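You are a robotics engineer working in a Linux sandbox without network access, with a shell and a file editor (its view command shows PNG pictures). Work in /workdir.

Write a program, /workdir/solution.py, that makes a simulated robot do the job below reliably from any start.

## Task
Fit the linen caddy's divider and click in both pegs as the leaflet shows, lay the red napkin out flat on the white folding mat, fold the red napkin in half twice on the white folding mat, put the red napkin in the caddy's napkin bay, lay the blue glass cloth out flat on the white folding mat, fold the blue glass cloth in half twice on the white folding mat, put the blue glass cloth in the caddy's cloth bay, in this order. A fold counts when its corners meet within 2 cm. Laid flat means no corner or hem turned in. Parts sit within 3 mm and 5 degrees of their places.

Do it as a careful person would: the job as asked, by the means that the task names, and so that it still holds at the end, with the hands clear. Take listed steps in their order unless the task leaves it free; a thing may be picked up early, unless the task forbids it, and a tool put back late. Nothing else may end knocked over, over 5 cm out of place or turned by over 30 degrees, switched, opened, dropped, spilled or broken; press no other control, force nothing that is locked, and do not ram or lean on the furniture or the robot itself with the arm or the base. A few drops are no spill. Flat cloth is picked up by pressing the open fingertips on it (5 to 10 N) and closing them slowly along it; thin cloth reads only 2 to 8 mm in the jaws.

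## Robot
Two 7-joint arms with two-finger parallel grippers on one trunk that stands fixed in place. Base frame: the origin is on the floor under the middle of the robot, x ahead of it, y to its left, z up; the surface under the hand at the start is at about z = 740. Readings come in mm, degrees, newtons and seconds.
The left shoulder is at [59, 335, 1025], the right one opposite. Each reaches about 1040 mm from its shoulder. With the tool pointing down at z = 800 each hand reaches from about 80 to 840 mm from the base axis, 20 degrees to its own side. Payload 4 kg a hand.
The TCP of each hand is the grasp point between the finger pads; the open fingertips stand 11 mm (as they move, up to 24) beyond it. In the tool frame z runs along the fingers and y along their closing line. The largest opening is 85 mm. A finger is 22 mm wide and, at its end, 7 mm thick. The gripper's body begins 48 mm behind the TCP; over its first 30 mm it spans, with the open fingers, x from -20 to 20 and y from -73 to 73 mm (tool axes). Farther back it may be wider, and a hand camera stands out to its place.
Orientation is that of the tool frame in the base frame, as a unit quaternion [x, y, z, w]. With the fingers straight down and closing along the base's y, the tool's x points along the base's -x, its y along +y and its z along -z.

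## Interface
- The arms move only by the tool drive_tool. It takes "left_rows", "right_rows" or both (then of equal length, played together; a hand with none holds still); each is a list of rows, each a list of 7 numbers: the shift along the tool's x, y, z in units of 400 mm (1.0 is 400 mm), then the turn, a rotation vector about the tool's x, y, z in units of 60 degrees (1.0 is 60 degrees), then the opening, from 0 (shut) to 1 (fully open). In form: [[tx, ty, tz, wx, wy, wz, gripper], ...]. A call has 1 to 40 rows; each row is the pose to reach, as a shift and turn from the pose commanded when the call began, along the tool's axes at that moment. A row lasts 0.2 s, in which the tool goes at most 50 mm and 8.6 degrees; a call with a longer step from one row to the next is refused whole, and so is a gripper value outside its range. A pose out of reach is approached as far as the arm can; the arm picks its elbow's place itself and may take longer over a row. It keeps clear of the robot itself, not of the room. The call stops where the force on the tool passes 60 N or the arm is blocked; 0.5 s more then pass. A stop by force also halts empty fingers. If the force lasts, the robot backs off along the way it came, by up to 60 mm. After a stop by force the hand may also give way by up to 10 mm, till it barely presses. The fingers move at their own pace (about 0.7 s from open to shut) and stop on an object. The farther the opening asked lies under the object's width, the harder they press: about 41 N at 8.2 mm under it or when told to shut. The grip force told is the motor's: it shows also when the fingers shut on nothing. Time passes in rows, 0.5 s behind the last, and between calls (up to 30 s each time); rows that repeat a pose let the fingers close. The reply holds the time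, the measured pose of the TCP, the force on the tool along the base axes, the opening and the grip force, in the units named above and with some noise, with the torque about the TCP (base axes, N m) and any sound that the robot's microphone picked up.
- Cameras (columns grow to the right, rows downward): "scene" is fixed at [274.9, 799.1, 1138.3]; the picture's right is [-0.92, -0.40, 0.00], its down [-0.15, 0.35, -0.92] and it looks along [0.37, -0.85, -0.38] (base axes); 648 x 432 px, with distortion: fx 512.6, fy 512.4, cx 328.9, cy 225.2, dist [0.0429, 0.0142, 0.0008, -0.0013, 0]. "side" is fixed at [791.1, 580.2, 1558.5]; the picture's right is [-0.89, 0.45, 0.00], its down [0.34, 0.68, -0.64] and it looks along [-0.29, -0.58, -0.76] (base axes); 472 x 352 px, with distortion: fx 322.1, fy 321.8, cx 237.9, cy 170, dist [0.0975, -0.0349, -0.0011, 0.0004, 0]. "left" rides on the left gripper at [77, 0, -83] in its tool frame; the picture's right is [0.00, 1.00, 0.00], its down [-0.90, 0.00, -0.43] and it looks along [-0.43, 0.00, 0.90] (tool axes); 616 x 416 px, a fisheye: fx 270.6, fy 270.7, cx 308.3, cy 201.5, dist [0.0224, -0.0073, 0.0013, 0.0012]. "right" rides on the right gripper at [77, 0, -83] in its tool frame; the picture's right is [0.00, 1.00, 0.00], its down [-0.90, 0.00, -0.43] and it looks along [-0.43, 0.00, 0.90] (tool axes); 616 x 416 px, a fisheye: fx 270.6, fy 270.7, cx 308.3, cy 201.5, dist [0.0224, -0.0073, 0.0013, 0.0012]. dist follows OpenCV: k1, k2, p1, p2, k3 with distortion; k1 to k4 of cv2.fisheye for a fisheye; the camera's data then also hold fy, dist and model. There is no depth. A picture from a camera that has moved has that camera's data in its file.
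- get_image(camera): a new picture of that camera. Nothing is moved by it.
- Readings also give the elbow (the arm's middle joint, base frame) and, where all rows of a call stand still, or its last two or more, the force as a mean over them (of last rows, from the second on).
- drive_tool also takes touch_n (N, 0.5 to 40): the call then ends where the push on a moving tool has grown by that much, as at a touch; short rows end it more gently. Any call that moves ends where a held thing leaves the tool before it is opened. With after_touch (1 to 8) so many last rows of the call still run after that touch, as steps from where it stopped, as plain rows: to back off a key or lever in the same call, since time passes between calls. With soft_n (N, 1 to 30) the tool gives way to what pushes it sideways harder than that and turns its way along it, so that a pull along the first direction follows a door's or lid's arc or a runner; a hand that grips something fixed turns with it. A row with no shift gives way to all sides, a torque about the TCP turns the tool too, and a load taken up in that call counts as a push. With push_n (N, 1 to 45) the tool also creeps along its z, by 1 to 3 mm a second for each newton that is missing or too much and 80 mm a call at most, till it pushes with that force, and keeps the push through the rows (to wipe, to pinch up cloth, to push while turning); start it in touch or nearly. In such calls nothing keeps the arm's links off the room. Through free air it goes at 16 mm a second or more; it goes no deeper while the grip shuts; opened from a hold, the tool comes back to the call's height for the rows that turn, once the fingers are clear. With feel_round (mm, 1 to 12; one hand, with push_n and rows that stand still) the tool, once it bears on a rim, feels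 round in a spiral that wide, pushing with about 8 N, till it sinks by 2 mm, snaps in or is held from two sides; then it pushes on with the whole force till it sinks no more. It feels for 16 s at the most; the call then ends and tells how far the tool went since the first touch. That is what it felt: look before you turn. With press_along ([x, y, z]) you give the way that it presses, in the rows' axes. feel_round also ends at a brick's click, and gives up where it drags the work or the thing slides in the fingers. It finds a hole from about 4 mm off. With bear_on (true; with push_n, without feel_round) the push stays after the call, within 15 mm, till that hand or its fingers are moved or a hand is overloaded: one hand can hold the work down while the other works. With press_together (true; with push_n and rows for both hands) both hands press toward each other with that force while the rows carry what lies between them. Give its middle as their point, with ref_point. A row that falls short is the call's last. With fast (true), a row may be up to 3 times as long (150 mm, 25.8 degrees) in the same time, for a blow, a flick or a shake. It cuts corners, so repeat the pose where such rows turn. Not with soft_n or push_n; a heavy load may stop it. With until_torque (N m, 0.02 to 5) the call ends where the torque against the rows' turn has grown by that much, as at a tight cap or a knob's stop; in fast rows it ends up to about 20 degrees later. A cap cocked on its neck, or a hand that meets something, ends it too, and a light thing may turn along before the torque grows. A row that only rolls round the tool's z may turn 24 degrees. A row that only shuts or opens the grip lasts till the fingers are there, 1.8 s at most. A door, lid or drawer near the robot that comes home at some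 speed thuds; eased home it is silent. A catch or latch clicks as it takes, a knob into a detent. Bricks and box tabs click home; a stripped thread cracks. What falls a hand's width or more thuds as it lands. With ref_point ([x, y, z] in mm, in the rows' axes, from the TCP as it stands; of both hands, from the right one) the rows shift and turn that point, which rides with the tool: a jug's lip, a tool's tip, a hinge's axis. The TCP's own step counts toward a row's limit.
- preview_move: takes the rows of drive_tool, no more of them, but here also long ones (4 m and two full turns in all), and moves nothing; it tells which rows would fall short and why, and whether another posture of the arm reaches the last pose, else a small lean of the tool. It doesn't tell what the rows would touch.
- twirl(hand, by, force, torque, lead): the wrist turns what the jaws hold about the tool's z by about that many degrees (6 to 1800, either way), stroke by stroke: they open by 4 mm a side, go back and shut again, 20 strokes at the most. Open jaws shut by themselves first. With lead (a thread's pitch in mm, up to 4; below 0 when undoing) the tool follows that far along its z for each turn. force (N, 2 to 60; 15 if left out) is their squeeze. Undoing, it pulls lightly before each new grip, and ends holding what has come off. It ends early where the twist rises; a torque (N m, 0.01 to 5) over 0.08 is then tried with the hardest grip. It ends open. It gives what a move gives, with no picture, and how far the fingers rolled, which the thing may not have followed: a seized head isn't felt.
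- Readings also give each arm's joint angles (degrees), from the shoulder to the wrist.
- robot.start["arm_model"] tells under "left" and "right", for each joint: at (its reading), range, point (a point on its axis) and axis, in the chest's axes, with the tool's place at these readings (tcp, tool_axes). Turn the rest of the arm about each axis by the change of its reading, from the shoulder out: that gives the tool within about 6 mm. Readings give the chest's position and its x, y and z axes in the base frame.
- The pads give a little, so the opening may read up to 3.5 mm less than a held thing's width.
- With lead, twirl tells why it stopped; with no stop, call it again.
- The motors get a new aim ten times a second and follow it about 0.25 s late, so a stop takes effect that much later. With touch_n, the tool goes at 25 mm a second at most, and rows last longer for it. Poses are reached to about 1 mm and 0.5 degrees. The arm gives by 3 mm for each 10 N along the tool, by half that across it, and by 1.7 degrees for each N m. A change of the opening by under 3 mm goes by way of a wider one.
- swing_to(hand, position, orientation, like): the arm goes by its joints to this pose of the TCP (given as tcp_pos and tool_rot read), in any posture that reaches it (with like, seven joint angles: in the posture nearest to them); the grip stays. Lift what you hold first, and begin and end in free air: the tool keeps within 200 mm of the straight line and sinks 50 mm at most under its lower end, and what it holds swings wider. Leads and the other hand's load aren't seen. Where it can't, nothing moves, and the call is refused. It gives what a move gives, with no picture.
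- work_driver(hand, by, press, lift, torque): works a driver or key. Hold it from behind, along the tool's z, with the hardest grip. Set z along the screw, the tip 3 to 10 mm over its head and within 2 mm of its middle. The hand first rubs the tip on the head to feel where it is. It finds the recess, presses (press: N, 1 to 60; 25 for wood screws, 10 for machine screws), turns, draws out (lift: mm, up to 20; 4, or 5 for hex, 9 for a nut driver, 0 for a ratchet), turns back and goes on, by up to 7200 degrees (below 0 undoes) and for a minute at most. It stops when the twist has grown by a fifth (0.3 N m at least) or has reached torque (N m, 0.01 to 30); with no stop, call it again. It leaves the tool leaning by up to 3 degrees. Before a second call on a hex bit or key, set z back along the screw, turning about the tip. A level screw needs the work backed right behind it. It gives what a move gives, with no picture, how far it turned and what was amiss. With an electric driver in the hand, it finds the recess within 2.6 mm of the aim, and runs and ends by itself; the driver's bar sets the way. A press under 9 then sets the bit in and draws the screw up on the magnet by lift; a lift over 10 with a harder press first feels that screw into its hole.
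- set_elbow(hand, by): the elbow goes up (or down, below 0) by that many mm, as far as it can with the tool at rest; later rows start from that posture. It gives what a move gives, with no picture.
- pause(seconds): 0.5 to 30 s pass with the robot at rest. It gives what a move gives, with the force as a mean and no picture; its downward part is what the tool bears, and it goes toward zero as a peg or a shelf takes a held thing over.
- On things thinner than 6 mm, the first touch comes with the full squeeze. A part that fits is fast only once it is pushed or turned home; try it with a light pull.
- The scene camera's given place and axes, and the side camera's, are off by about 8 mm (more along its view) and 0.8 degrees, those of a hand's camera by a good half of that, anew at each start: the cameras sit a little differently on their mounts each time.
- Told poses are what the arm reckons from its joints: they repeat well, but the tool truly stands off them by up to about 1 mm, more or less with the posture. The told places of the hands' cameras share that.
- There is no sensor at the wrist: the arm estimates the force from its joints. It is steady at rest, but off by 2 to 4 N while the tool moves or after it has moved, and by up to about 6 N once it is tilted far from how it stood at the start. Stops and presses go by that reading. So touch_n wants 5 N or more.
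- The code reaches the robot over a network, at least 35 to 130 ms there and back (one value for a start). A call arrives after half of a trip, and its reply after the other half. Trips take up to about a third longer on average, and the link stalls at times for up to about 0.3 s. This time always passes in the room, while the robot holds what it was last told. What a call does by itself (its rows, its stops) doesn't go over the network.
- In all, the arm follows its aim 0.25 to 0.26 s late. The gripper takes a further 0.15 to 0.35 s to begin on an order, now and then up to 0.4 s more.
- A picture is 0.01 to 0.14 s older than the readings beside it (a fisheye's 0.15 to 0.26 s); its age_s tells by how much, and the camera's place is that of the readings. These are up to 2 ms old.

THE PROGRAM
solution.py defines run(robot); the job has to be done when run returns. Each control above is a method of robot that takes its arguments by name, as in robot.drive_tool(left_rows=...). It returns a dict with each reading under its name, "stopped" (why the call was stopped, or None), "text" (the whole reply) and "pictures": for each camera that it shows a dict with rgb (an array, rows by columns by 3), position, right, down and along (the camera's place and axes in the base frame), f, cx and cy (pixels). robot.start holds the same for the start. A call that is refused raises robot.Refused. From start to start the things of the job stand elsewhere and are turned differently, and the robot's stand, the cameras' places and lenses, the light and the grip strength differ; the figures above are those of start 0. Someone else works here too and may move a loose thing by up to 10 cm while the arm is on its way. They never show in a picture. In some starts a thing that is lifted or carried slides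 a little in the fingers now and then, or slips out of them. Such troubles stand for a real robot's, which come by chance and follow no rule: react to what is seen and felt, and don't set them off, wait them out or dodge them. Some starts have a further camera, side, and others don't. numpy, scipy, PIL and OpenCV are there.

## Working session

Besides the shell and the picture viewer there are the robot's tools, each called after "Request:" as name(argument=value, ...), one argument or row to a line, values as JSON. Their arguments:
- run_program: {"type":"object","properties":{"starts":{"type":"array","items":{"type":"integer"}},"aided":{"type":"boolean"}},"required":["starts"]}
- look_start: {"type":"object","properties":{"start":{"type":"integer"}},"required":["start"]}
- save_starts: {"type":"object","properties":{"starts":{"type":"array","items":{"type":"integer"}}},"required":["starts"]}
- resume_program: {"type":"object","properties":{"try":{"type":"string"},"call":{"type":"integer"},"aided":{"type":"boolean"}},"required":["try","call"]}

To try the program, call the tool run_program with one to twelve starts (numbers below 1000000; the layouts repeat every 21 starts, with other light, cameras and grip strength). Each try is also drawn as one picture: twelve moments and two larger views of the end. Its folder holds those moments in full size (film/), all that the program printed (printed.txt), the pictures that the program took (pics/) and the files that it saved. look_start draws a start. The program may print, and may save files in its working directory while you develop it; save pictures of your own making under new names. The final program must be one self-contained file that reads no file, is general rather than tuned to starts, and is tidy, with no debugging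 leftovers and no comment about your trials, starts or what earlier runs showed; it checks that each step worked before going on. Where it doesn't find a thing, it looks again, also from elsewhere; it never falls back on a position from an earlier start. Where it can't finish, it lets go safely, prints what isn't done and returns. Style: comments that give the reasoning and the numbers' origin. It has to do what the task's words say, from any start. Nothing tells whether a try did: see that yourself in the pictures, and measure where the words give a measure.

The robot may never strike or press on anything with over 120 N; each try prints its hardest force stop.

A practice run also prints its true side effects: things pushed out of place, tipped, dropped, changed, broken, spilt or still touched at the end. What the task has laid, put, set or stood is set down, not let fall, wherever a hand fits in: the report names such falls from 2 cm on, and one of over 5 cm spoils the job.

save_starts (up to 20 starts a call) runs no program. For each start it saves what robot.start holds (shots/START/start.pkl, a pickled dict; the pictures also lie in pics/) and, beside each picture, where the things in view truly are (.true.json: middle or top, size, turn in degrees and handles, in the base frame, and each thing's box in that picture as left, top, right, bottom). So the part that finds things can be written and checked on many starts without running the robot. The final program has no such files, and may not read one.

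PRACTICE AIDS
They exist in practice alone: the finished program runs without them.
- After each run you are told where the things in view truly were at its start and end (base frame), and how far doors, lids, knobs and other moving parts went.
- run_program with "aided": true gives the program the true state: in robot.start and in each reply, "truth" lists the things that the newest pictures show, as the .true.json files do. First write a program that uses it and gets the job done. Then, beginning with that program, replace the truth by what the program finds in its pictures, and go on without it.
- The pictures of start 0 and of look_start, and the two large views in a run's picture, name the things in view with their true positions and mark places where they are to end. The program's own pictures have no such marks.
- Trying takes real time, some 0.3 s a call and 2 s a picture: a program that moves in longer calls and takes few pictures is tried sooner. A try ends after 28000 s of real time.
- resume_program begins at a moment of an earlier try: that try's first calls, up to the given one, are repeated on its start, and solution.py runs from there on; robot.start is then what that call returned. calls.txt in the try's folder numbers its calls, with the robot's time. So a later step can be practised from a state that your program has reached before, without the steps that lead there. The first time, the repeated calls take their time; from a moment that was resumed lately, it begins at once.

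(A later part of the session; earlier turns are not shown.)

```bash
cd /workdir; cat src/85_fold.py dev/devhead.py dev/e30.py
```

```text
# ---------------------------------------------------------------- folding

def hem_grip(bench, outline, corner, beside, along, width, drop, slant=0):
    """A pinch on the edge between two corners, `along` mm from the first and turned toward the second by `slant`."""
    way = unit(beside - corner)
    inward = np.cross(UP, way) * np.sign(np.cross(UP, way) @ (outline.middle - corner))
    inward = unit(inward + np.tan(np.radians(slant)) * way)
    offsets = outline.rim - corner - along * way
    # The outer finger has to clear whatever sticks out most across its width.
    near = (length(np.cross(offsets, inward)) < 12) & (length(offsets) < 40)
    edge = offsets[near][np.argmin(offsets[near] @ inward)] if near.any() else np.zeros(3)
    return edge_grip(bench, corner + along * way + (edge if along == 0 else edge @ inward * inward), inward, width, 6 + 3 * (along == 0), drop)


def folding_course(bench, grip, moved, goals, level, short):
    """Carry a pinch over to its mirror image, in which the edge `moved` lies on the edge `goals`.

    Both edges are pairs of corners, and it is the first ones that have to meet. The fingertips stop
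    `short` of the image of the pinched edge."""
    old, new = unit(moved[1] - moved[0]), unit(goals[1] - goals[0])
    mirror = np.outer(new, old) + np.outer(np.cross(new, UP), np.cross(UP, old))
    start, way = at(anchor(grip), MAT_TOP), -mirror @ grip.inward
    end = at(goals[0] + mirror @ (grip.edge - (grip.outside - 6) * grip.inward - moved[0]) - short * way, MAT_TOP + level)
    swing = wrap(bearing(way) - bearing(grip.inward))
    # The arc stays a tenth inside the half circle about the crease, so the lower half isn't lifted.
    arc = [Station([start + (end - start) * s + np.sin(np.pi * s) ** 0.8 * 0.45 * length(end - start) * UP],
                   turn(UP, s * swing) @ grip.inward, 30 * s - 3, 0.29, 0, 0.22 * swing * np.sin(np.pi * s))
           for s in np.arange(1, 8) / 8]
    return [pinch_station(bench, grip)] + arc + [release_station(end, way, 27, wipe=10)]


def end_of(corners, way, first):
    """The two corners that lie farthest along a way; of these the one farthest along `first` leads."""
    return sorted(sorted(corners, key=lambda corner: corner @ way)[2:], key=lambda corner: -corner @ first)


def fold_options(bench, outline, way, first, pinches, level, extra=0):
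    """The two ways to share a fold between the hands, as (cost, grips, poses, courses, way).

    `pinches` gives (along, width, drop, slant, short) for the corner toward `first` and for the other."""
    corners, options = outline.corners()[0], []
    moved, goals = (end_of(corners, sign * way, first) for sign in (-1, 1))
    grips = [hem_grip(bench, outline, *moved[::order], *values[:4]) for order, values in zip((1, -1), pinches)]
    courses = [folding_course(bench, grip, moved[::order], goals[::order], level, values[4])
               for grip, order, values in zip(grips, (1, -1), pinches)]
    for hands in itertools.permutations(HANDS):
        taken, own = dict(zip(hands, grips)), dict(zip(hands, courses))
        if (taken['left'].edge - taken['right'].edge)[1] > -60:
            cost, poses = plan(bench, own, facing_away(taken) if length(moved[0] - moved[1]) < 200 else None)
            # A fold needs the whole sweep, to catch every layer and to keep the cloth in its place.
            options.append((cost + extra + 30 * sum(grip.sweep < grip.width for grip in grips), taken, poses, own, way))
    return options


def fold(bench, options, wipes=0):
    """Carry out the cheapest option of fold_options(). Returns its way."""
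    bot = bench.bot
    print('  fold options', [(np.round(o[0]).item(), ''.join(h[0] for h in o[1]), round(bearing(o[4]))) for o in options])  #DEV
    _, grips, poses, courses, way = first_in_reach(bench, options)
    mark(bench, 'fold', list(grips.values()), [])  #DEV
    pinch(bench, grips, poses)
    cloth_probe(bench, 'pinched')  #DEV
    bot.go({h: poses[h][1:] for h in grips}, step=25, rest=1)
    cloth_probe(bench, 'over pitch %s %s' % ([round(np.degrees(np.arcsin(-bot.axes(h)[:, 2] @ courses[h][-1].way))) for h in grips], in_jaws(bench, grips)))  #DEV
    ends = {h: course[-1] for h, course in courses.items()}
    release(bench, {h: end.way for h, end in ends.items()}, wipe=10)
    if wipes:
        cloth_probe(bench, 'released')  #DEV
        stroke(bench, {h: [at(end.tips[0] + along * end.way, MAT_TOP + wipes) for along in (-15, 45)] for h, end in ends.items()})
    return way


def first_fold(bench, outline):
    """Lay one hem on the opposite one, by its two tips. Returns the way that it went."""
    x, y, _ = bench.mat_axes.T
    tips = [(0, P['tipW'], P['tipdrop'], 45, P['short'])] * 2
    return fold(bench, [option for way, extra in ((-x, 0), (y, 20), (x, 70))
                        for option in fold_options(bench, outline, way, np.cross(UP, way), tips, 5, extra)])


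def second_fold(bench, outline, opened):
    """Carry one end of the strip over to the other. `opened` points from its crease to its open side.

    Returns the way that the end went."""
    along = np.cross(UP, opened)
    # The packet is within easy reach of the caddy if it ends on the left.
    return fold(bench, [option for way in (along, -along)
                        for option in fold_options(bench, outline, way, opened, P['second'], 9, 30 * (way[1] < -0.5))], P['wipes'])


def stow(bench, colour, outline, first, second):
    """Take the packet by its four corners, which keeps them together, and draw it over a wall into its bay.

    `loose` points from its middle to those corners."""
    bot, caddy = bench.bot, bench.caddy
    options, kind = [], P['stow']
    if kind == 'spine':
        corners = outline.corners()[0]
        ends = end_of(corners, -second, first)
        grip = hem_grip(bench, outline, *ends, length(ends[1] - ends[0]) / 2, 60, 5)
        outward = -grip.inward
    else:
        corner = outline.rim[np.argmax(outline.rim @ (first + second) * (-1 if kind == 'closed' else 1))]
        outward = unit(corner - outline.middle)
        across = np.cross(UP, outward)
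        grip = edge_grip(bench, corner, -outward, 70, 9, 6)
        for depth in np.arange(30, 10, -2) if kind != 'diag' else []:
            chord = (outline.rim - corner)[(corner - outline.rim) @ outward < depth + 11] @ across
            grip = Grip(corner - depth * outward + ((chord.max() + chord.min()) / 2 - 42) * across, across, 84, 0, 42, 0)
            if np.ptp(chord) < 76:
                break
        print('  stow depth', kind, depth if kind != 'diag' else 0)  #DEV
    offset = at(anchor(grip) - outline.middle, 0)
    hang = offset @ outward - ((outline.rim - outline.middle) @ outward).min()
    for quarter in range(4):
        way = heading(bearing(caddy.x) + 90 * quarter + 45 * (kind != 'spine'))
        swing = wrap(bearing(way) - bearing(outward))
        end, closing = caddy.bay(colour) + turn(UP, swing) @ offset - 2 * way, turn(UP, swing) @ grip.inward
        course = [Station([end - back * way + rise * UP], closing, 0, 0.2) for back, rise in (
            (hang + 12, hang + 65), (hang + 8, hang + 10), (hang - 40, hang - 40), (55, 52), (25, 25))]
        course.append(Station([end + 6 * UP], closing, 0, 0.5, 22))
        lift = [pinch_station(bench, grip)] + [Station([at(anchor(grip) - back * outward, MAT_TOP + rise)], grip.inward, 0, 0.2)
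                                               for back, rise in ((20, 80), (90, hang + 75))]
        lift.append(Station([(lift[-1].tips[0] + course[0].tips[0]) / 2], turn(UP, swing / 2) @ grip.inward, 0, 0.1))
        cost, poses = plan(bench, {'left': lift + course})
        # Behind the bay there should be a plain wall, not the divider or a peg.
        cost += 25 * max(0, -way @ caddy.y) + 15 * max(0, way @ unit(caddy.bay(colour) - caddy.middle)) + 0.03 * abs(swing)
        options.append((cost, {'left': grip}, poses, way))
    print('  stow options', [(np.round(o[0]).item(), round(bearing(o[3]))) for o in options], round(bearing(outward)))  #DEV
    _, grips, poses, way = first_in_reach(bench, options)
    mark(bench, 'stow', list(grips.values()), [])  #DEV
    pinch(bench, grips, poses)
    cloth_probe(bench, 'pinched')  #DEV
    bot.go({'left': poses['left'][1:5]}, step=25, rest=2)
    bot.picture('scene'); cloth_probe(bench, 'above bay')  #DEV
    bot.go({'left': poses['left'][5:]}, step=18, rest=1)
    cloth_probe(bench, 'down')  #DEV
    bot.go({'left': [(bot.place('left') + rise * UP, None, 22) for rise in (0, 0, 0, 60)]}, step=15)


def do_cloth(bench, colour, outline=None):
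    bench.colour = colour  #DEV
    outline = outline or lay_flat(bench, colour, bench.on_mat(0, -350))
    checkpoint(bench, 'flat')  #DEV
    first = first_fold(bench, outline)
    outline = see_cloth(bench, colour, bench.mat)
    report(bench, 'ONCE', outline)  #DEV
    second = second_fold(bench, outline, first)
    outline = see_cloth(bench, colour, outline.middle)
    report(bench, 'TWICE', outline)  #DEV
    stow(bench, colour, outline, first, second)
    outline = see_cloth(bench, colour, bench.caddy.bay(colour))
    report(bench, 'STOWED', outline)  #DEV

# ---- dev helpers
import time, os, sys, json, pickle
np.set_printoptions(precision=1, suppress=True, linewidth=200)
def show(b,h,tag=''):
    s=b.state; print(tag,h,'t',s['time_s'],'p',s[h+'_tcp_pos'],'F',s[h+'_contact_force'],'o',s[h+'_opening'],'gf',s[h+'_grasp_force'],'q',np.round(s[h+'_joint angles']).astype(int).tolist(), ('STOP '+s['stopped'][:90]) if s['stopped'] else '')
def truth(b,name):
    for t in b.state.get('truth',[]):
        if t['name']==name: return t
def T(b,N,tag=''):
    t=truth(b,N); print(tag,'t=%.1f'%b.state['time_s'],t and (np.array(t['own_corners']).astype(int).tolist(),t['lies_open'],t['top_z']))
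def loadpic(f):
    c={k:(np.array(v) if isinstance(v,list) else v) for k,v in json.load(open(f.replace('.png','.json'))).items()}
    c['rgb']=cv2.imread(f)[...,::-1].copy(); return c
def ortho(c,x0,x1,y0,y1,z,res=1.0):
    xs=np.arange(x1,x0,-res); ys=np.arange(y1,y0,-res); X,Y=np.meshgrid(xs,ys,indexing='ij')
    uv=project(c,np.stack([X,Y,np.full_like(X,z)],-1)).astype(np.float32)
    return cv2.remap(c['rgb'],uv[...,0],uv[...,1],cv2.INTER_CUBIC)
_logf=None
def log(*a):
    global _logf
    if _logf is None: _logf=open('log.txt','w')
    _logf.write(' '.join(str(x) for x in a)+'\n'); _logf.flush()
_print=print
print=log
def tool_of(c):
    F=camera_axes(c); M=np.array([[0,1,0],[-.9,0,-.43],[-.43,0,.9]]).T; M/=np.linalg.norm(M,axis=0); R=F@np.linalg.inv(M); return c['position']-R@[77,0,-83],R
def loadhand(f,err=None,g=85):
    c=loadpic(f); p,R=tool_of(c)
    if err is not None: c=remounted(c,err)
    c['free']=free_pixels(c,p,R,g); return c
_mounts={}
def tool_at(c,s,h):
    if (s,h) not in _mounts:
        st=pickle.load(open('/workdir/shots/%d/start.pkl'%s,'rb')); c0=st['pictures'][h]; R=Rotation.from_quat(st[h+'_tool_rot']).as_matrix()
        _mounts[s,h]=(R.T@(np.array(c0['position'])-st[h+'_tcp_pos']),R.T@camera_axes(c0),st[h+'_opening'])
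    t,M,g=_mounts[s,h]; R=Rotation.from_matrix(camera_axes(c)@np.linalg.inv(M)).as_matrix(); return c['position']-R@t,R,g
def probe(bench,what,tag=''):
    b=bench.bot
    if 'truth' not in b.state: return
    n={'red':'red marker peg','blue':'blue marker peg','divider':'caddy divider'}[what]
    b.picture('scene'); t=truth(b,n); c=truth(b,'linen caddy')
    print('   TRUTH',tag,what,t and (t['centre'],t['yaw'],t['tilt']),'caddy',c and (c['centre'][:2],c['yaw']))
def log(*a,end='\n'):
    global _logf
    if _logf is None: _logf=open('log.txt','w')
    _logf.write(' '.join(str(x) for x in a)+end); _logf.flush()
print=log
_NAMES={'red':'red napkin','blue':'blue glass cloth'}
_n=[0]; _last={}
def cloth_truth(bench):
    t=truth(bench.bot,_NAMES[bench.colour]) if 'truth' in bench.bot.state else None
    return t
def spreads(c):
    d=lambda i,j:int(np.linalg.norm(c[i]-c[j]))
    return [d(0,1),d(1,2),d(2,3),d(3,0),d(0,2),d(1,3)]
def cloth_probe(bench,tag):
    t=cloth_truth(bench)
    if t:
        c=np.array(t['own_corners']); print('  TRUTH',tag,'t=%.0f'%bench.bot.state['time_s'],(c-at(bench.mat,742)).astype(int).tolist(),'open',t['lies_open'],'top',int(t['top_z'])-742,'d',spreads(c))
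def sketch(bench,colour,cam,outline,target):
    _n[0]+=1; bench.colour=colour
    v=TopView(cam,target,260,744,1.0); im=np.ascontiguousarray(v.rgb[::-1,::-1,::-1])
    px=lambda p:(int(round(519-(p[1]-v.origin[1]))),int(round(519-(p[0]-v.origin[0]))))
    t=cloth_truth(bench)
    if outline is not None:
        for p in outline.rim[::3]: cv2.circle(im,px(p),0,(0,255,0),-1)
    if t:
        for k,p in enumerate(t['own_corners']): cv2.circle(im,px(p),4,(0,255,255),1); cv2.putText(im,'%d:%d'%(k,p[2]-742),(px(p)[0]+5,px(p)[1]),0,0.5,(0,0,0),1)
    cv2.putText(im,'%d t%.0f %s'%(_n[0],bench.bot.state['time_s'],t and t['lies_open']),(5,25),0,0.8,(255,0,255),2)
    _last.update(im=im,px=px,name='look%02d.jpg'%_n[0]); cv2.imwrite(_last['name'],im)
    pickle.dump(dict(colour=colour,rim=outline and outline.rim,truth=t,mat=bench.mat,cam={k:x for k,x in cam.items() if k not in ('red','blue','white','grey','light')},tint=bench.eyes.tint[cam['hand']],target=target),open('look%02d.pkl'%_n[0],'wb'))
    print('LOOK',_n[0],colour,outline and 'area %.2f box %s whole %s'%(outline.area/CLOTH_SIDES[colour].prod(),length(outline.box-np.roll(outline.box,1,0))[:2],outline.whole)); cloth_probe(bench,'')
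def mark(bench,tag,grips,odds):
    t=cloth_truth(bench); near=[]
    for g in grips:
        cv2.arrowedLine(_last['im'],_last['px'](g.edge-g.outside*g.inward),_last['px'](g.edge+(g.width-g.outside)*g.inward),(255,0,255),2)
        if t: d=length((np.array(t['own_corners'])-g.edge)[:,:2]); o=np.array(t['own_corners'])[d.argmin()]-g.edge; near.append(('c%d'%d.argmin(),int(o@g.inward),int(o@np.cross(UP,g.inward)),'z%d'%(o[2]+g.edge[2]-742)))
    cv2.putText(_last['im'],tag,(5,510),0,0.7,(255,0,255),2); cv2.imwrite(_last['name'],_last['im'])
    print(' MOVE',tag,np.round(odds,2).tolist(),near)
def checkpoint(bench,tag):
    api=bench.bot.api; ov=bench.overview; al=bench.eyes.album; st=bench.bot.state
    bench.bot.api=None; bench.overview=[]; bench.eyes.album={h:[None]*8 for h in HANDS}; bench.bot.state={k:v for k,v in st.items() if k!='pictures'}
    d={k:v for k,v in bench.__dict__.items() if k not in ('bot','eyes','caddy')}
    pickle.dump(dict(empty=bench.bot.empty,bench=d,caddy=bench.caddy.__dict__,error=bench.eyes.error,tint=bench.eyes.tint,arm_model=st['arm_model']),open('bench.pkl','wb'))
    bench.bot.api=api; bench.overview=ov; bench.eyes.album=al; bench.bot.state=st
    print('CHECKPOINT',tag,'t',st['time_s'],'real %.0f'%(time.time()-_t0),'cpu %.0f'%time.process_time())
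_t0=time.time()
def restored(robot,folder):
    d=pickle.load(open('/workdir/runs/%s/bench.pkl'%folder,'rb')); robot.start.setdefault('arm_model',d['arm_model']); robot.start.setdefault('pictures',{})
    bench=Bench(robot); bench.__dict__.update(d['bench']); bench.caddy=Caddy.__new__(Caddy); bench.caddy.__dict__.update(d['caddy'])
    bench.bot.empty=d.get('empty',bench.bot.empty); bench.eyes.error,bench.eyes.tint=d['error'],d['tint']; bench.eyes.album={h:[None]*8 for h in HANDS}
    return bench
def own(bench): return np.array(cloth_truth(bench)['own_corners'])
def joints(bench,tag=''): print('   q',tag,{h[0]:np.round(bench.bot.state[h+'_joint angles']).astype(int).tolist() for h in HANDS})
def in_jaws(bench,hands):
    t=cloth_truth(bench); out=''
    if t:
        for h in hands:
            d=(np.array(t['own_corners'])-bench.bot.tips(h))@bench.bot.axes(h); k=int(length(d).argmin())
            out+=' %s:c%d%s'%(h[0],k,(d[k]*[1,1,-1]).round().astype(int).tolist())
    return out
def START():
    import re
    m=re.search(r'start(\d+)',os.getcwd()); return int(m.group(1)) if m else -1
V2={'narrow':dict(second=[(0,32,2.5,45,6),(0,43,3,30,25)],wipes=0),
    'wide':dict(second=[(0,48,3,45,20),(0,48,3,30,28)],wipes=0),
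    'hem':dict(second=[(42,55,3.2,0,46),(16,55,3.2,0,46)],wipes=12)}
P=dict(short=3,drag_x=-30,until=420,tipW=26,tipdrop=1.2,wider=5,xcost=0,stow='spine',**V2['narrow'])
ROUNDS=14
MASKS=[]
def report(bench,tag,outline):
    t=cloth_truth(bench); c,g=outline.corners(); out='%s t=%.0f sides %s'%(tag,bench.bot.state['time_s'],length(c-np.roll(c,1,0)).round().astype(int).tolist())
    if t:
        T=np.array(t['own_corners']); D=length((T[:,None]-T)[...,:2]); Z=(T[:,2]-742).astype(int).tolist()
        if tag=='ONCE':
            pr=min(([(0,1),(3,2)],[(0,3),(1,2)]),key=lambda pr:sum(D[p] for p in pr)); out+=' ERR %s'%[(p,(T[p[1]]-T[p[0]]).round().astype(int).tolist()) for p in pr]
        else: out+=' SPREAD xy %.0f 3d %.0f %s'%(D.max(),length(T[:,None]-T).max(),(T-T.mean(0))[:,:2].round().astype(int).tolist())
        out+=' z %s top %d'%(Z,t['top_z']-742)
    if tag=='STOWED': L=bench.caddy.local(outline.rim)-bench.caddy.local(bench.caddy.bay(bench.colour)); out+=' in bay %s %s'%(L.min(0)[:2].round(),L.max(0)[:2].round())
    print(out); checkpoint(bench,tag)
ROUNDS = 10
def run(robot):
    bench=Bench(robot); bench.survey()
    allt={x['name']:x for x in list(robot.start['truth'])+list(bench.bot.state['truth'])}
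    t=allt.get('parts holder') or allt['caddy divider']; c=np.array(t['centre']); a=heading(t['yaw'])
    if t['name']!='parts holder': c=c-[17,0,0]
    bench.holder=[(c-75*a,c+75*a,35,HOLDER_TOP),(c+[17,0,0]-94*a,c+[17,0,0]+94*a,12,804)]
    MASKS.extend(np.array(x['centre']) for n,x in allt.items() if 'peg' in n)
    n=START(); k=n//21
    P.update(V2[('narrow','wide','hem')[k%3]],stow=('spine','closed','loose','diag')[k//3%4],tipW=(23,27)[k//2%2],tipdrop=(0.8,1.8)[k//4%2],until=300)
    colour='blue' if k%2 else 'red'
    if colour=='blue': P['drag_x']=90
    print(colour,P)
    try: do_cloth(bench,colour)
    except Setback as e: print('SETBACK',e)
    checkpoint(bench,'end')
```

```bash
cd /workdir; for d in runs/045_start*; do echo "== $d"; grep -E "^(red|blue) |MOVE|pinched \[|Laying|SETBACK|held|STROKE|LOOK" $d/log.txt | sed -e 's/^\(red\|blue\) {.*tipW.: \([0-9]*\), .tipdrop.: \([0-9.]*\).*/\1 W\2 d\3/' -e 's/ box.*//' -e 's/Laying out the [a-z]* cloth/!!/' -e "s/'//g" | cut -c1-170 ; done | head -230
```

```text
== runs/045_start506
red W23 d0.8
LOOK 1 red area 0.24
 MOVE drag [0.8] [(c3, 38, 35, z-1)]
  pinched [(r, W23, 0.8, lean0, 0.0, 0.0)]  r:c3[-31, -21, -14]
  pinched [(r, W28, 0.8, lean0, 0.0, 0.0)]  r:c3[-29, -17, -15]
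  pinched [(r, W32, 0.8, lean0, 2.5, 2.0)]  r:c3[-27, -14, -14]
LOOK 2 red area 0.39
LOOK 3 red area 0.39
 MOVE pair 0.44 [0.95, 0.09] [(c1, 0, 1, z15), (c0, -6, -11, z1)]
  pinched [(l, W23, 0.8, lean-3, 0.0, 0.0), (r, W52, 2.2, lean0, 2.5, 2.5)]  l:c1[-9, 2, -7] r:c0[5, -4, -13]
  pinched [(l, W28, 0.8, lean-4, 0.0, 0.0)]  l:c1[-7, 1, -11]
  pinched [(l, W32, 0.8, lean-3, 0.0, 0.0)]  l:c1[-14, 0, -10]
!!: the fingers missed the cloth.
LOOK 4 red area 0.35
 MOVE pair 0.44 [0.45, 0.74] [(c1, -3, 0, z1), (c3, 90, 24, z1)]
  pinched [(l, W52, 2.2, lean0, 3.2, 2.8), (r, W23, 0.8, lean0, 2.0, 2.0)]  l:c1[-1, -1, 17] r:c3[-29, -65, -14]
  held 27 misses [4.7 4.7]
LOOK 5 red area 0.38
 MOVE pair 0.73 [0.95, 0.95] [(c2, -3, -2, z1), (c3, 76, -26, z0)]
  pinched [(l, W22, 0.8, lean-4, 0.0, 0.0), (r, W23, 0.8, lean-15, 1.5, 1.5)]  l:c2[-1, -17, -10] r:c3[-18, 54, -30]
  pinched [(l, W28, 0.8, lean-3, 0.5, 0.0)]  l:c2[-3, -17, -11]
  pinched [(l, W33, 0.8, lean-4, 1.5, 1.5)]  l:c2[-5, 0, -1]
  held 6 misses [132.2 132.2]
LOOK 6 red area 0.09
LOOK 7 red area 0.31
LOOK 8 red area 0.31
 MOVE drag [0.95] [(c3, 82, 26, z14)]
  pinched [(r, W22, 0.8, lean0, 4.0, 2.5)]  r:c3[18, 56, 10]
LOOK 9 red area 0.28
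LOOK 10 red area 0.29
 MOVE pair 0.66 [0.32, 0.92] [(c1, 17, 28, z7), (c3, 54, -4, z22)]
  pinched [(l, W52, 2.2, lean0, 6.5, 2.0), (r, W22, 0.8, lean0, 2.0, 1.5)]  l:c1[23, -5, 25] r:c3[15, -43, -3]
  held 12 misses [34.6 34.6]
LOOK 11 red area 0.44
 MOVE pair 0.61 [0.95, 0.75] [(c2, 0, 2, z11), (c3, 1, -4, z9)]
  pinched [(l, W22, 0.8, lean0, 1.5, 1.5), (r, W22, 0.8, lean0, 1.5, 1.5)]  l:c2[3, 0, 9] r:c3[6, 0, 6]
  held 6 misses [6.9 6.9]
LOOK 12 red area 0.94
SETBACK the red cloth wont lie flat
== runs/045_start528
blue W23 d0.8
LOOK 1 blue area 0.23
 MOVE drag [0.8] [(c1, 7, 10, z-1)]
  pinched [(r, W22, 0.8, lean0, 2.7, 2.7)]  r:c1[-5, 1, -10]
LOOK 2 blue area 0.56
 MOVE pair 0.78 [0.8, 0.8] [(c0, -2, -1, z1), (c1, 9, 3, z-1)]
  pinched [(l, W23, 0.8, lean0, 0.3, 0.0), (r, W22, 0.8, lean0, 4.1, 2.4)]  l:c0[-2, -16, -8] r:c1[2, -6, -12]
  pinched [(l, W27, 0.8, lean0, 2.0, 1.7)]  l:c0[-3, 0, 0]
!!: it slid from the fingers.
LOOK 3 blue area 0.51
 MOVE pair 0.62 [0.26, 0.8] [(c2, 89, 5, z15), (c1, 16, 4, z2)]
  pinched [(l, W52, 2.2, lean0, 8.2, 8.2), (r, W22, 0.8, lean0, 1.7, 1.7)]  l:c2[10, 42, 4] r:c1[-6, -5, -9]
  held 21 misses [67.4 27.4]
LOOK 4 blue area 0.77
 MOVE pair 0.82 [0.95, 0.8] [(c0, -3, 0, z1), (c1, 19, -1, z4)]
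  pinched [(l, W22, 0.8, lean0, 0.0, 0.0), (r, W22, 0.8, lean0, 0.0, 0.0)]  l:c0[1, -18, -7] r:c1[7, -27, -13]
  pinched [(l, W27, 0.8, lean0, 0.7, 0.0), (r, W27, 0.8, lean0, 2.4, 2.0)]  l:c0[-16, -16, -8] r:c1[14, -15, -9]
  pinched [(l, W33, 0.8, lean0, 0.0, 0.0)]  l:c0[-16, -21, -7]
!!: the fingers missed the cloth.
LOOK 5 blue area 0.77
 MOVE pair 0.47 [0.95, 0.8] [(c0, -2, -2, z1), (c1, 21, -2, z1)]
  pinched [(l, W22, 0.8, lean0, 0.3, 0.0), (r, W23, 0.8, lean0, 4.1, 2.7)]  l:c0[-3, -14, -5] r:c1[10, -16, -10]
  pinched [(l, W27, 0.8, lean0, 0.3, 0.0)]  l:c0[-2, -17, -6]
  pinched [(l, W32, 0.8, lean0, 0.7, 0.7)]  l:c0[3, -1, -1]
!!: it slid from the fingers.
LOOK 6 blue area 0.47
 MOVE pair 0.28 [0.2, 0.45] [(c0, 36, -37, z1), (c1, 20, 1, z-1)]
  pinched [(l, W52, 2.2, lean0, 3.7, 3.7), (r, W52, 2.2, lean0, 4.4, 4.1)]  l:c0[37, 13, -10] r:c1[1, 1, -3]
  held 36 misses [78.7 38.7]
LOOK 7 blue area 0.54
 MOVE pair 0.72 [0.95, 0.45] [(c2, 0, -1, z17), (c1, 31, 15, z15)]
  pinched [(l, W23, 0.8, lean0, 1.7, 1.4), (r, W52, 2.2, lean0, 3.7, 3.7)]  l:c2[2, 0, 1] r:c1[-29, -7, 24]
!!: it slid from the fingers.
LOOK 8 blue area 0.65
LOOK 9 blue area 0.64
SETBACK the blue cloth wont lie flat
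== runs/045_start552
red W27 d0.8
LOOK 1 red area 0.25
 MOVE drag [0.8] [(c3, 41, 32, z-1)]
  pinched [(r, W27, 0.8, lean0, 1.7, 1.7)]  r:c3[-38, -18, -12]
LOOK 2 red area 0.35
LOOK 3 red area 0.35
 MOVE pair 0.67 [0.95, 0.8] [(c1, -4, 0, z7), (c3, 95, -6, z0)]
  pinched [(l, W26, 0.8, lean0, 1.7, 1.7), (r, W26, 0.8, lean0, 2.0, 2.0)]  l:c1[2, 0, 14] r:c3[7, -72, -13]
  held 12 misses [49.8 49.8]
LOOK 4 red area 0.51
LOOK 5 red area 0.51
 MOVE pair 0.81 [0.95, 0.95] [(c1, -2, 6, z9), (c2, -1, 1, z7)]
  pinched [(l, W27, 0.8, lean0, 1.7, 1.7), (r, W27, 0.8, lean0, 0.0, 0.0)]  l:c1[12, 0, -1] r:c2[-3, 2, -1]
  pinched [(r, W31, 0.8, lean0, 1.7, 1.7)]  r:c2[-3, 0, 12]
  held 6 misses [9.2 9.2]
LOOK 6 red area 0.99
 STROKE [-129.1 -161.4] 10.16579803461749
 STROKE [139.  150.2] 7.181470954856276
LOOK 7 red area 0.99
LOOK 8 red area 0.99
 STROKE [-165.2 -202.3] 14.7293921792321
LOOK 9 red area 0.99
 MOVE pair 0.85 [0.95, 0.95] [(c3, 6, 0, z-1), (c2, -7, 1, z-1)]
  pinched [(l, W26, 0.8, lean0, 1.7, 1.7), (r, W27, 0.8, lean3, 2.0, 1.7)]  l:c3[0, 0, -3] r:c2[0, 0, -1]
  held 6 misses [6. 6.]
LOOK 10 red area 0.99
 STROKE [148.5 153.8] 12.321361525983871
LOOK 11 red area 1.00
 MOVE fold [] [(c2, 0, 0, z12), (c3, 7, 9, z8)]
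  pinched [(r, W26, 0.8, lean-4, 0.0, 0.0), (l, W26, 0.8, lean0, 2.0, 2.0)]  r:c2[-2, -2, -2] l:c3[-11, -1, 4]
  pinched [(r, W31, 0.8, lean-4, 2.0, 2.0)]  r:c2[1, 0, 13]
LOOK 12 red area 0.55
 MOVE fold [] [(c1, 5, -2, z0), (c1, 5, 99, z0)]
  pinched [(r, W54, 3.2, lean0, 2.9, 2.9), (l, W54, 3.2, lean-20, 4.3, 2.3)]  r:c1[-8, -1, 0] l:c1[-85, 1, -34]
LOOK 13 red area 0.28
 MOVE stow [] [(c1, 131, 22, z14)]
  pinched [(l, W60, 5, lean0, 8.7, 8.4)]  l:c1[-20, -87, -7]
LOOK 14 red area 0.24
== runs/045_start575
blue W27 d0.8
LOOK 1 blue area 0.22
 MOVE drag [0.76] [(c0, 38, 22, z1)]
  pinched [(r, W27, 0.8, lean0, 1.6, 1.6)]  r:c0[-29, -18, -10]
LOOK 2 blue area 0.40
 MOVE pair 0.62 [0.24, 0.76] [(c1, 75, 31, z1), (c0, 17, 18, z11)]
  pinched [(l, W52, 2.2, lean0, 3.2, 3.2), (r, W26, 0.8, lean0, 0.0, 0.0)]  l:c1[31, 25, -13] r:c0[27, -3, -3]
  pinched [(r, W32, 0.8, lean0, 2.0, 2.0)]  r:c0[20, 11, 10]
  held 27 misses [77.4 37.4]
LOOK 3 blue area 0.57
LOOK 4 blue area 0.56
LOOK 5 blue area 0.57
 MOVE pair 0.52 [0.85, 0.63] [(c3, 4, 3, z20), (c0, 6, -40, z-1)]
  pinched [(l, W27, 0.8, lean0, 1.6, 1.6), (r, W27, 0.8, lean-7, 2.4, 2.4)]  l:c3[-4, -1, 20] r:c0[42, -4, 4]
  held 21 misses [ 8.5 48.5]
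LOOK 6 blue area 0.91
 MOVE pair 0.95 [0.95, 0.95] [(c2, -2, 0, z1), (c1, 26, 4, z1)]
  pinched [(l, W26, 0.8, lean-7, 0.0, 0.0), (r, W27, 0.8, lean0, 2.4, 2.0)]  l:c2[3, 26, -11] r:c1[30, -7, 5]
  pinched [(l, W32, 0.8, lean-7, 2.0, 2.0)]  l:c2[-1, 0, -1]
  held 19 misses [24. 16.]
LOOK 7 blue area 1.02
LOOK 8 blue area 1.03
LOOK 9 blue area 1.03
 STROKE [ 130.4 -172.8] 12.539365180099745
LOOK 10 blue area 1.03
LOOK 11 blue area 1.03
LOOK 12 blue area 1.03
 STROKE [ 134.6 -177.8] 13.288796943752251
LOOK 13 blue area 1.03
LOOK 14 blue area 1.03
LOOK 15 blue area 1.03
 MOVE pair 0.85 [0.95, 0.95] [(c2, -1, 0, z1), (c1, 14, 3, z1)]
  pinched [(l, W26, 0.8, lean0, 1.6, 1.6), (r, W26, 0.8, lean0, 2.4, 2.4)]  l:c2[-1, 0, -1] r:c1[-1, -1, -1]
  held 21 misses [39.8  0.2]
LOOK 16 blue area 1.01
LOOK 17 blue area 1.01
LOOK 18 blue area 1.01
 STROKE [-128.2 -162.5] 8.555288835182731
 STROKE [ 140.3 -162.6] 13.438079905154817
LOOK 19 blue area 1.01
LOOK 20 blue area 1.01
LOOK 21 blue area 1.01
 STROKE [-135.4 -165.6] 12.202133561215117
 STROKE [ 141.1 -162.7] 14.333654958390614
LOOK 22 blue area 1.02
LOOK 23 blue area 1.03
LOOK 24 blue area 1.02
SETBACK the blue cloth wont lie flat
== runs/045_start601
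red W23 d1.8
LOOK 1 red area 0.25
 MOVE drag [0.8] [(c3, 43, 33, z-1)]
  pinched [(r, W23, 1.8, lean0, 2.4, 1.5)]  r:c3[-34, -25, -15]
LOOK 2 red area 0.34
 MOVE pair 0.61 [0.95, 0.8] [(c1, -3, 1, z7), (c3, 98, 11, z1)]
  pinched [(l, W22, 1.8, lean0, 1.5, 1.5), (r, W23, 1.8, lean0, 2.4, 2.0)]  l:c1[1, 0, 5] r:c3[-13, -78, -16]
  held 12 misses [91.9 91.9]
LOOK 3 red area 0.68
 MOVE pair 0.72 [0.95, 0.18] [(c1, -5, 0, z3), (c0, 113, -1, z1)]
  pinched [(l, W22, 1.8, lean0, 0.8, 0.8), (r, W51, 2.2, lean0, 8.0, 7.6)]  l:c1[1, 1, 5] r:c0[1, 72, -14]
  held 21 misses [31.8 31.8]
LOOK 4 red area 0.68
 MOVE pair 0.50 [0.95, 0.24] [(c2, -6, 0, z1), (c3, -33, 79, z-1)]
  pinched [(l, W22, 1.8, lean0, 0.0, 0.0), (r, W51, 2.2, lean0, 2.0, 2.0)]  l:c2[-2, 12, -8] r:c0[56, 16, -1]
  pinched [(l, W28, 1.8, lean0, 0.0, 0.0)]  l:c2[-3, 15, -9]
  pinched [(l, W32, 1.8, lean0, 0.4, 0.4)]  l:c2[-1, 15, -8]
!!: the fingers missed the cloth.
LOOK 5 red area 0.66
 MOVE pair 0.41 [0.95, 0.68] [(c1, -4, -1, z1), (c2, -4, 2, z1)]
  pinched [(l, W23, 1.8, lean0, 1.3, 1.5), (r, W22, 1.8, lean0, 1.5, 1.5)]  l:c1[1, 0, 5] r:c2[6, 0, -1]
  held 6 misses [1.4 1.4]
!!: the arms would not reach.
LOOK 6 red area 0.38
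 MOVE pair 0.75 [0.73, 0.8] [(c1, -2, -1, z1), (c2, 3, -6, z14)]
  pinched [(l, W23, 1.8, lean0, 0.8, 0.8), (r, W23, 1.8, lean0, 1.3, 1.3)]  l:c1[-4, -17, -11] r:c2[2, 0, 0]
!!: it slid from the fingers.
LOOK 7 red area 0.40
 MOVE pair 0.64 [0.47, 0.8] [(c1, -1, 0, z1), (c2, 2, -1, z14)]
  pinched [(l, W52, 2.2, lean0, 3.6, 2.4), (r, W22, 1.8, lean0, 0.0, 0.0)]  l:c1[1, 0, -1] r:c2[0, 11, -4]
  pinched [(r, W28, 1.8, lean0, 0.0, 0.0)]  r:c2[-1, 14, -5]
  pinched [(r, W32, 1.8, lean0, 1.5, 1.5)]  r:c2[0, 0, 8]
  held 21 misses [0.2 0.2]
LOOK 8 red area 0.99
SETBACK the red cloth wont lie flat
== runs/045_start627
blue W23 d1.8
LOOK 1 blue area 0.22
 MOVE drag [0.8] [(c3, 57, -46, z-1)]
  pinched [(r, W23, 1.8, lean0, 2.5, 2.5)]  r:c3[-48, 33, -15]
LOOK 2 blue area 0.51
 MOVE pair 0.60 [0.78, 0.8] [(c1, 38, 2, z1), (c3, 64, -54, z21)]
  pinched [(l, W22, 1.8, lean0, 1.9, 1.9), (r, W23, 1.8, lean0, 0.0, 0.0)]  l:c1[1, 18, -14] r:c3[56, -41, 8]
  pinched [(r, W27, 1.8, lean0, 1.9, 1.9)]  r:c3[52, -34, 11]
  held 15 misses [72.3 32.3]
LOOK 3 blue area 0.51
 MOVE pair 0.69 [0.95, 0.8] [(c0, -2, 0, z7), (c3, 96, -5, z7)]
  pinched [(l, W22, 1.8, lean0, 0.0, 0.0), (r, W23, 1.8, lean0, 0.0, 0.0)]  l:c0[0, 19, -8] r:c3[10, -87, -11]
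  pinched [(l, W27, 1.8, lean0, 1.2, 1.2), (r, W27, 1.8, lean0, 1.6, 1.6)]  l:c0[-1, 0, 1] r:c3[20, -78, -6]
  held 6 misses [109.2  69.2]
!!: it slid from the fingers.
SETBACK it slid from the fingers
== runs/045_start650
red W27 d1.8
LOOK 1 red area 0.25
 MOVE drag [0.8] [(c3, 43, 32, z-1)]
  pinched [(r, W27, 1.8, lean0, 1.5, 0.8)]  r:c3[-30, -21, -14]
!!: it slid from the fingers.
LOOK 2 red area 0.25
 MOVE drag [0.8] [(c2, 1, 7, z-1)]
  pinched [(r, W26, 1.8, lean-8, 2.8, 2.8)]  r:c2[1, 0, 8]
LOOK 3 red area 0.41
 MOVE pair 0.57 [0.73, 0.8] [(c3, 31, 28, z21), (c2, 0, 5, z-1)]
  pinched [(l, W27, 1.8, lean0, 1.5, 1.5), (r, W26, 1.8, lean-3, 1.5, 1.5)]  l:c3[29, 14, -7] r:c2[1, 2, -8]
```

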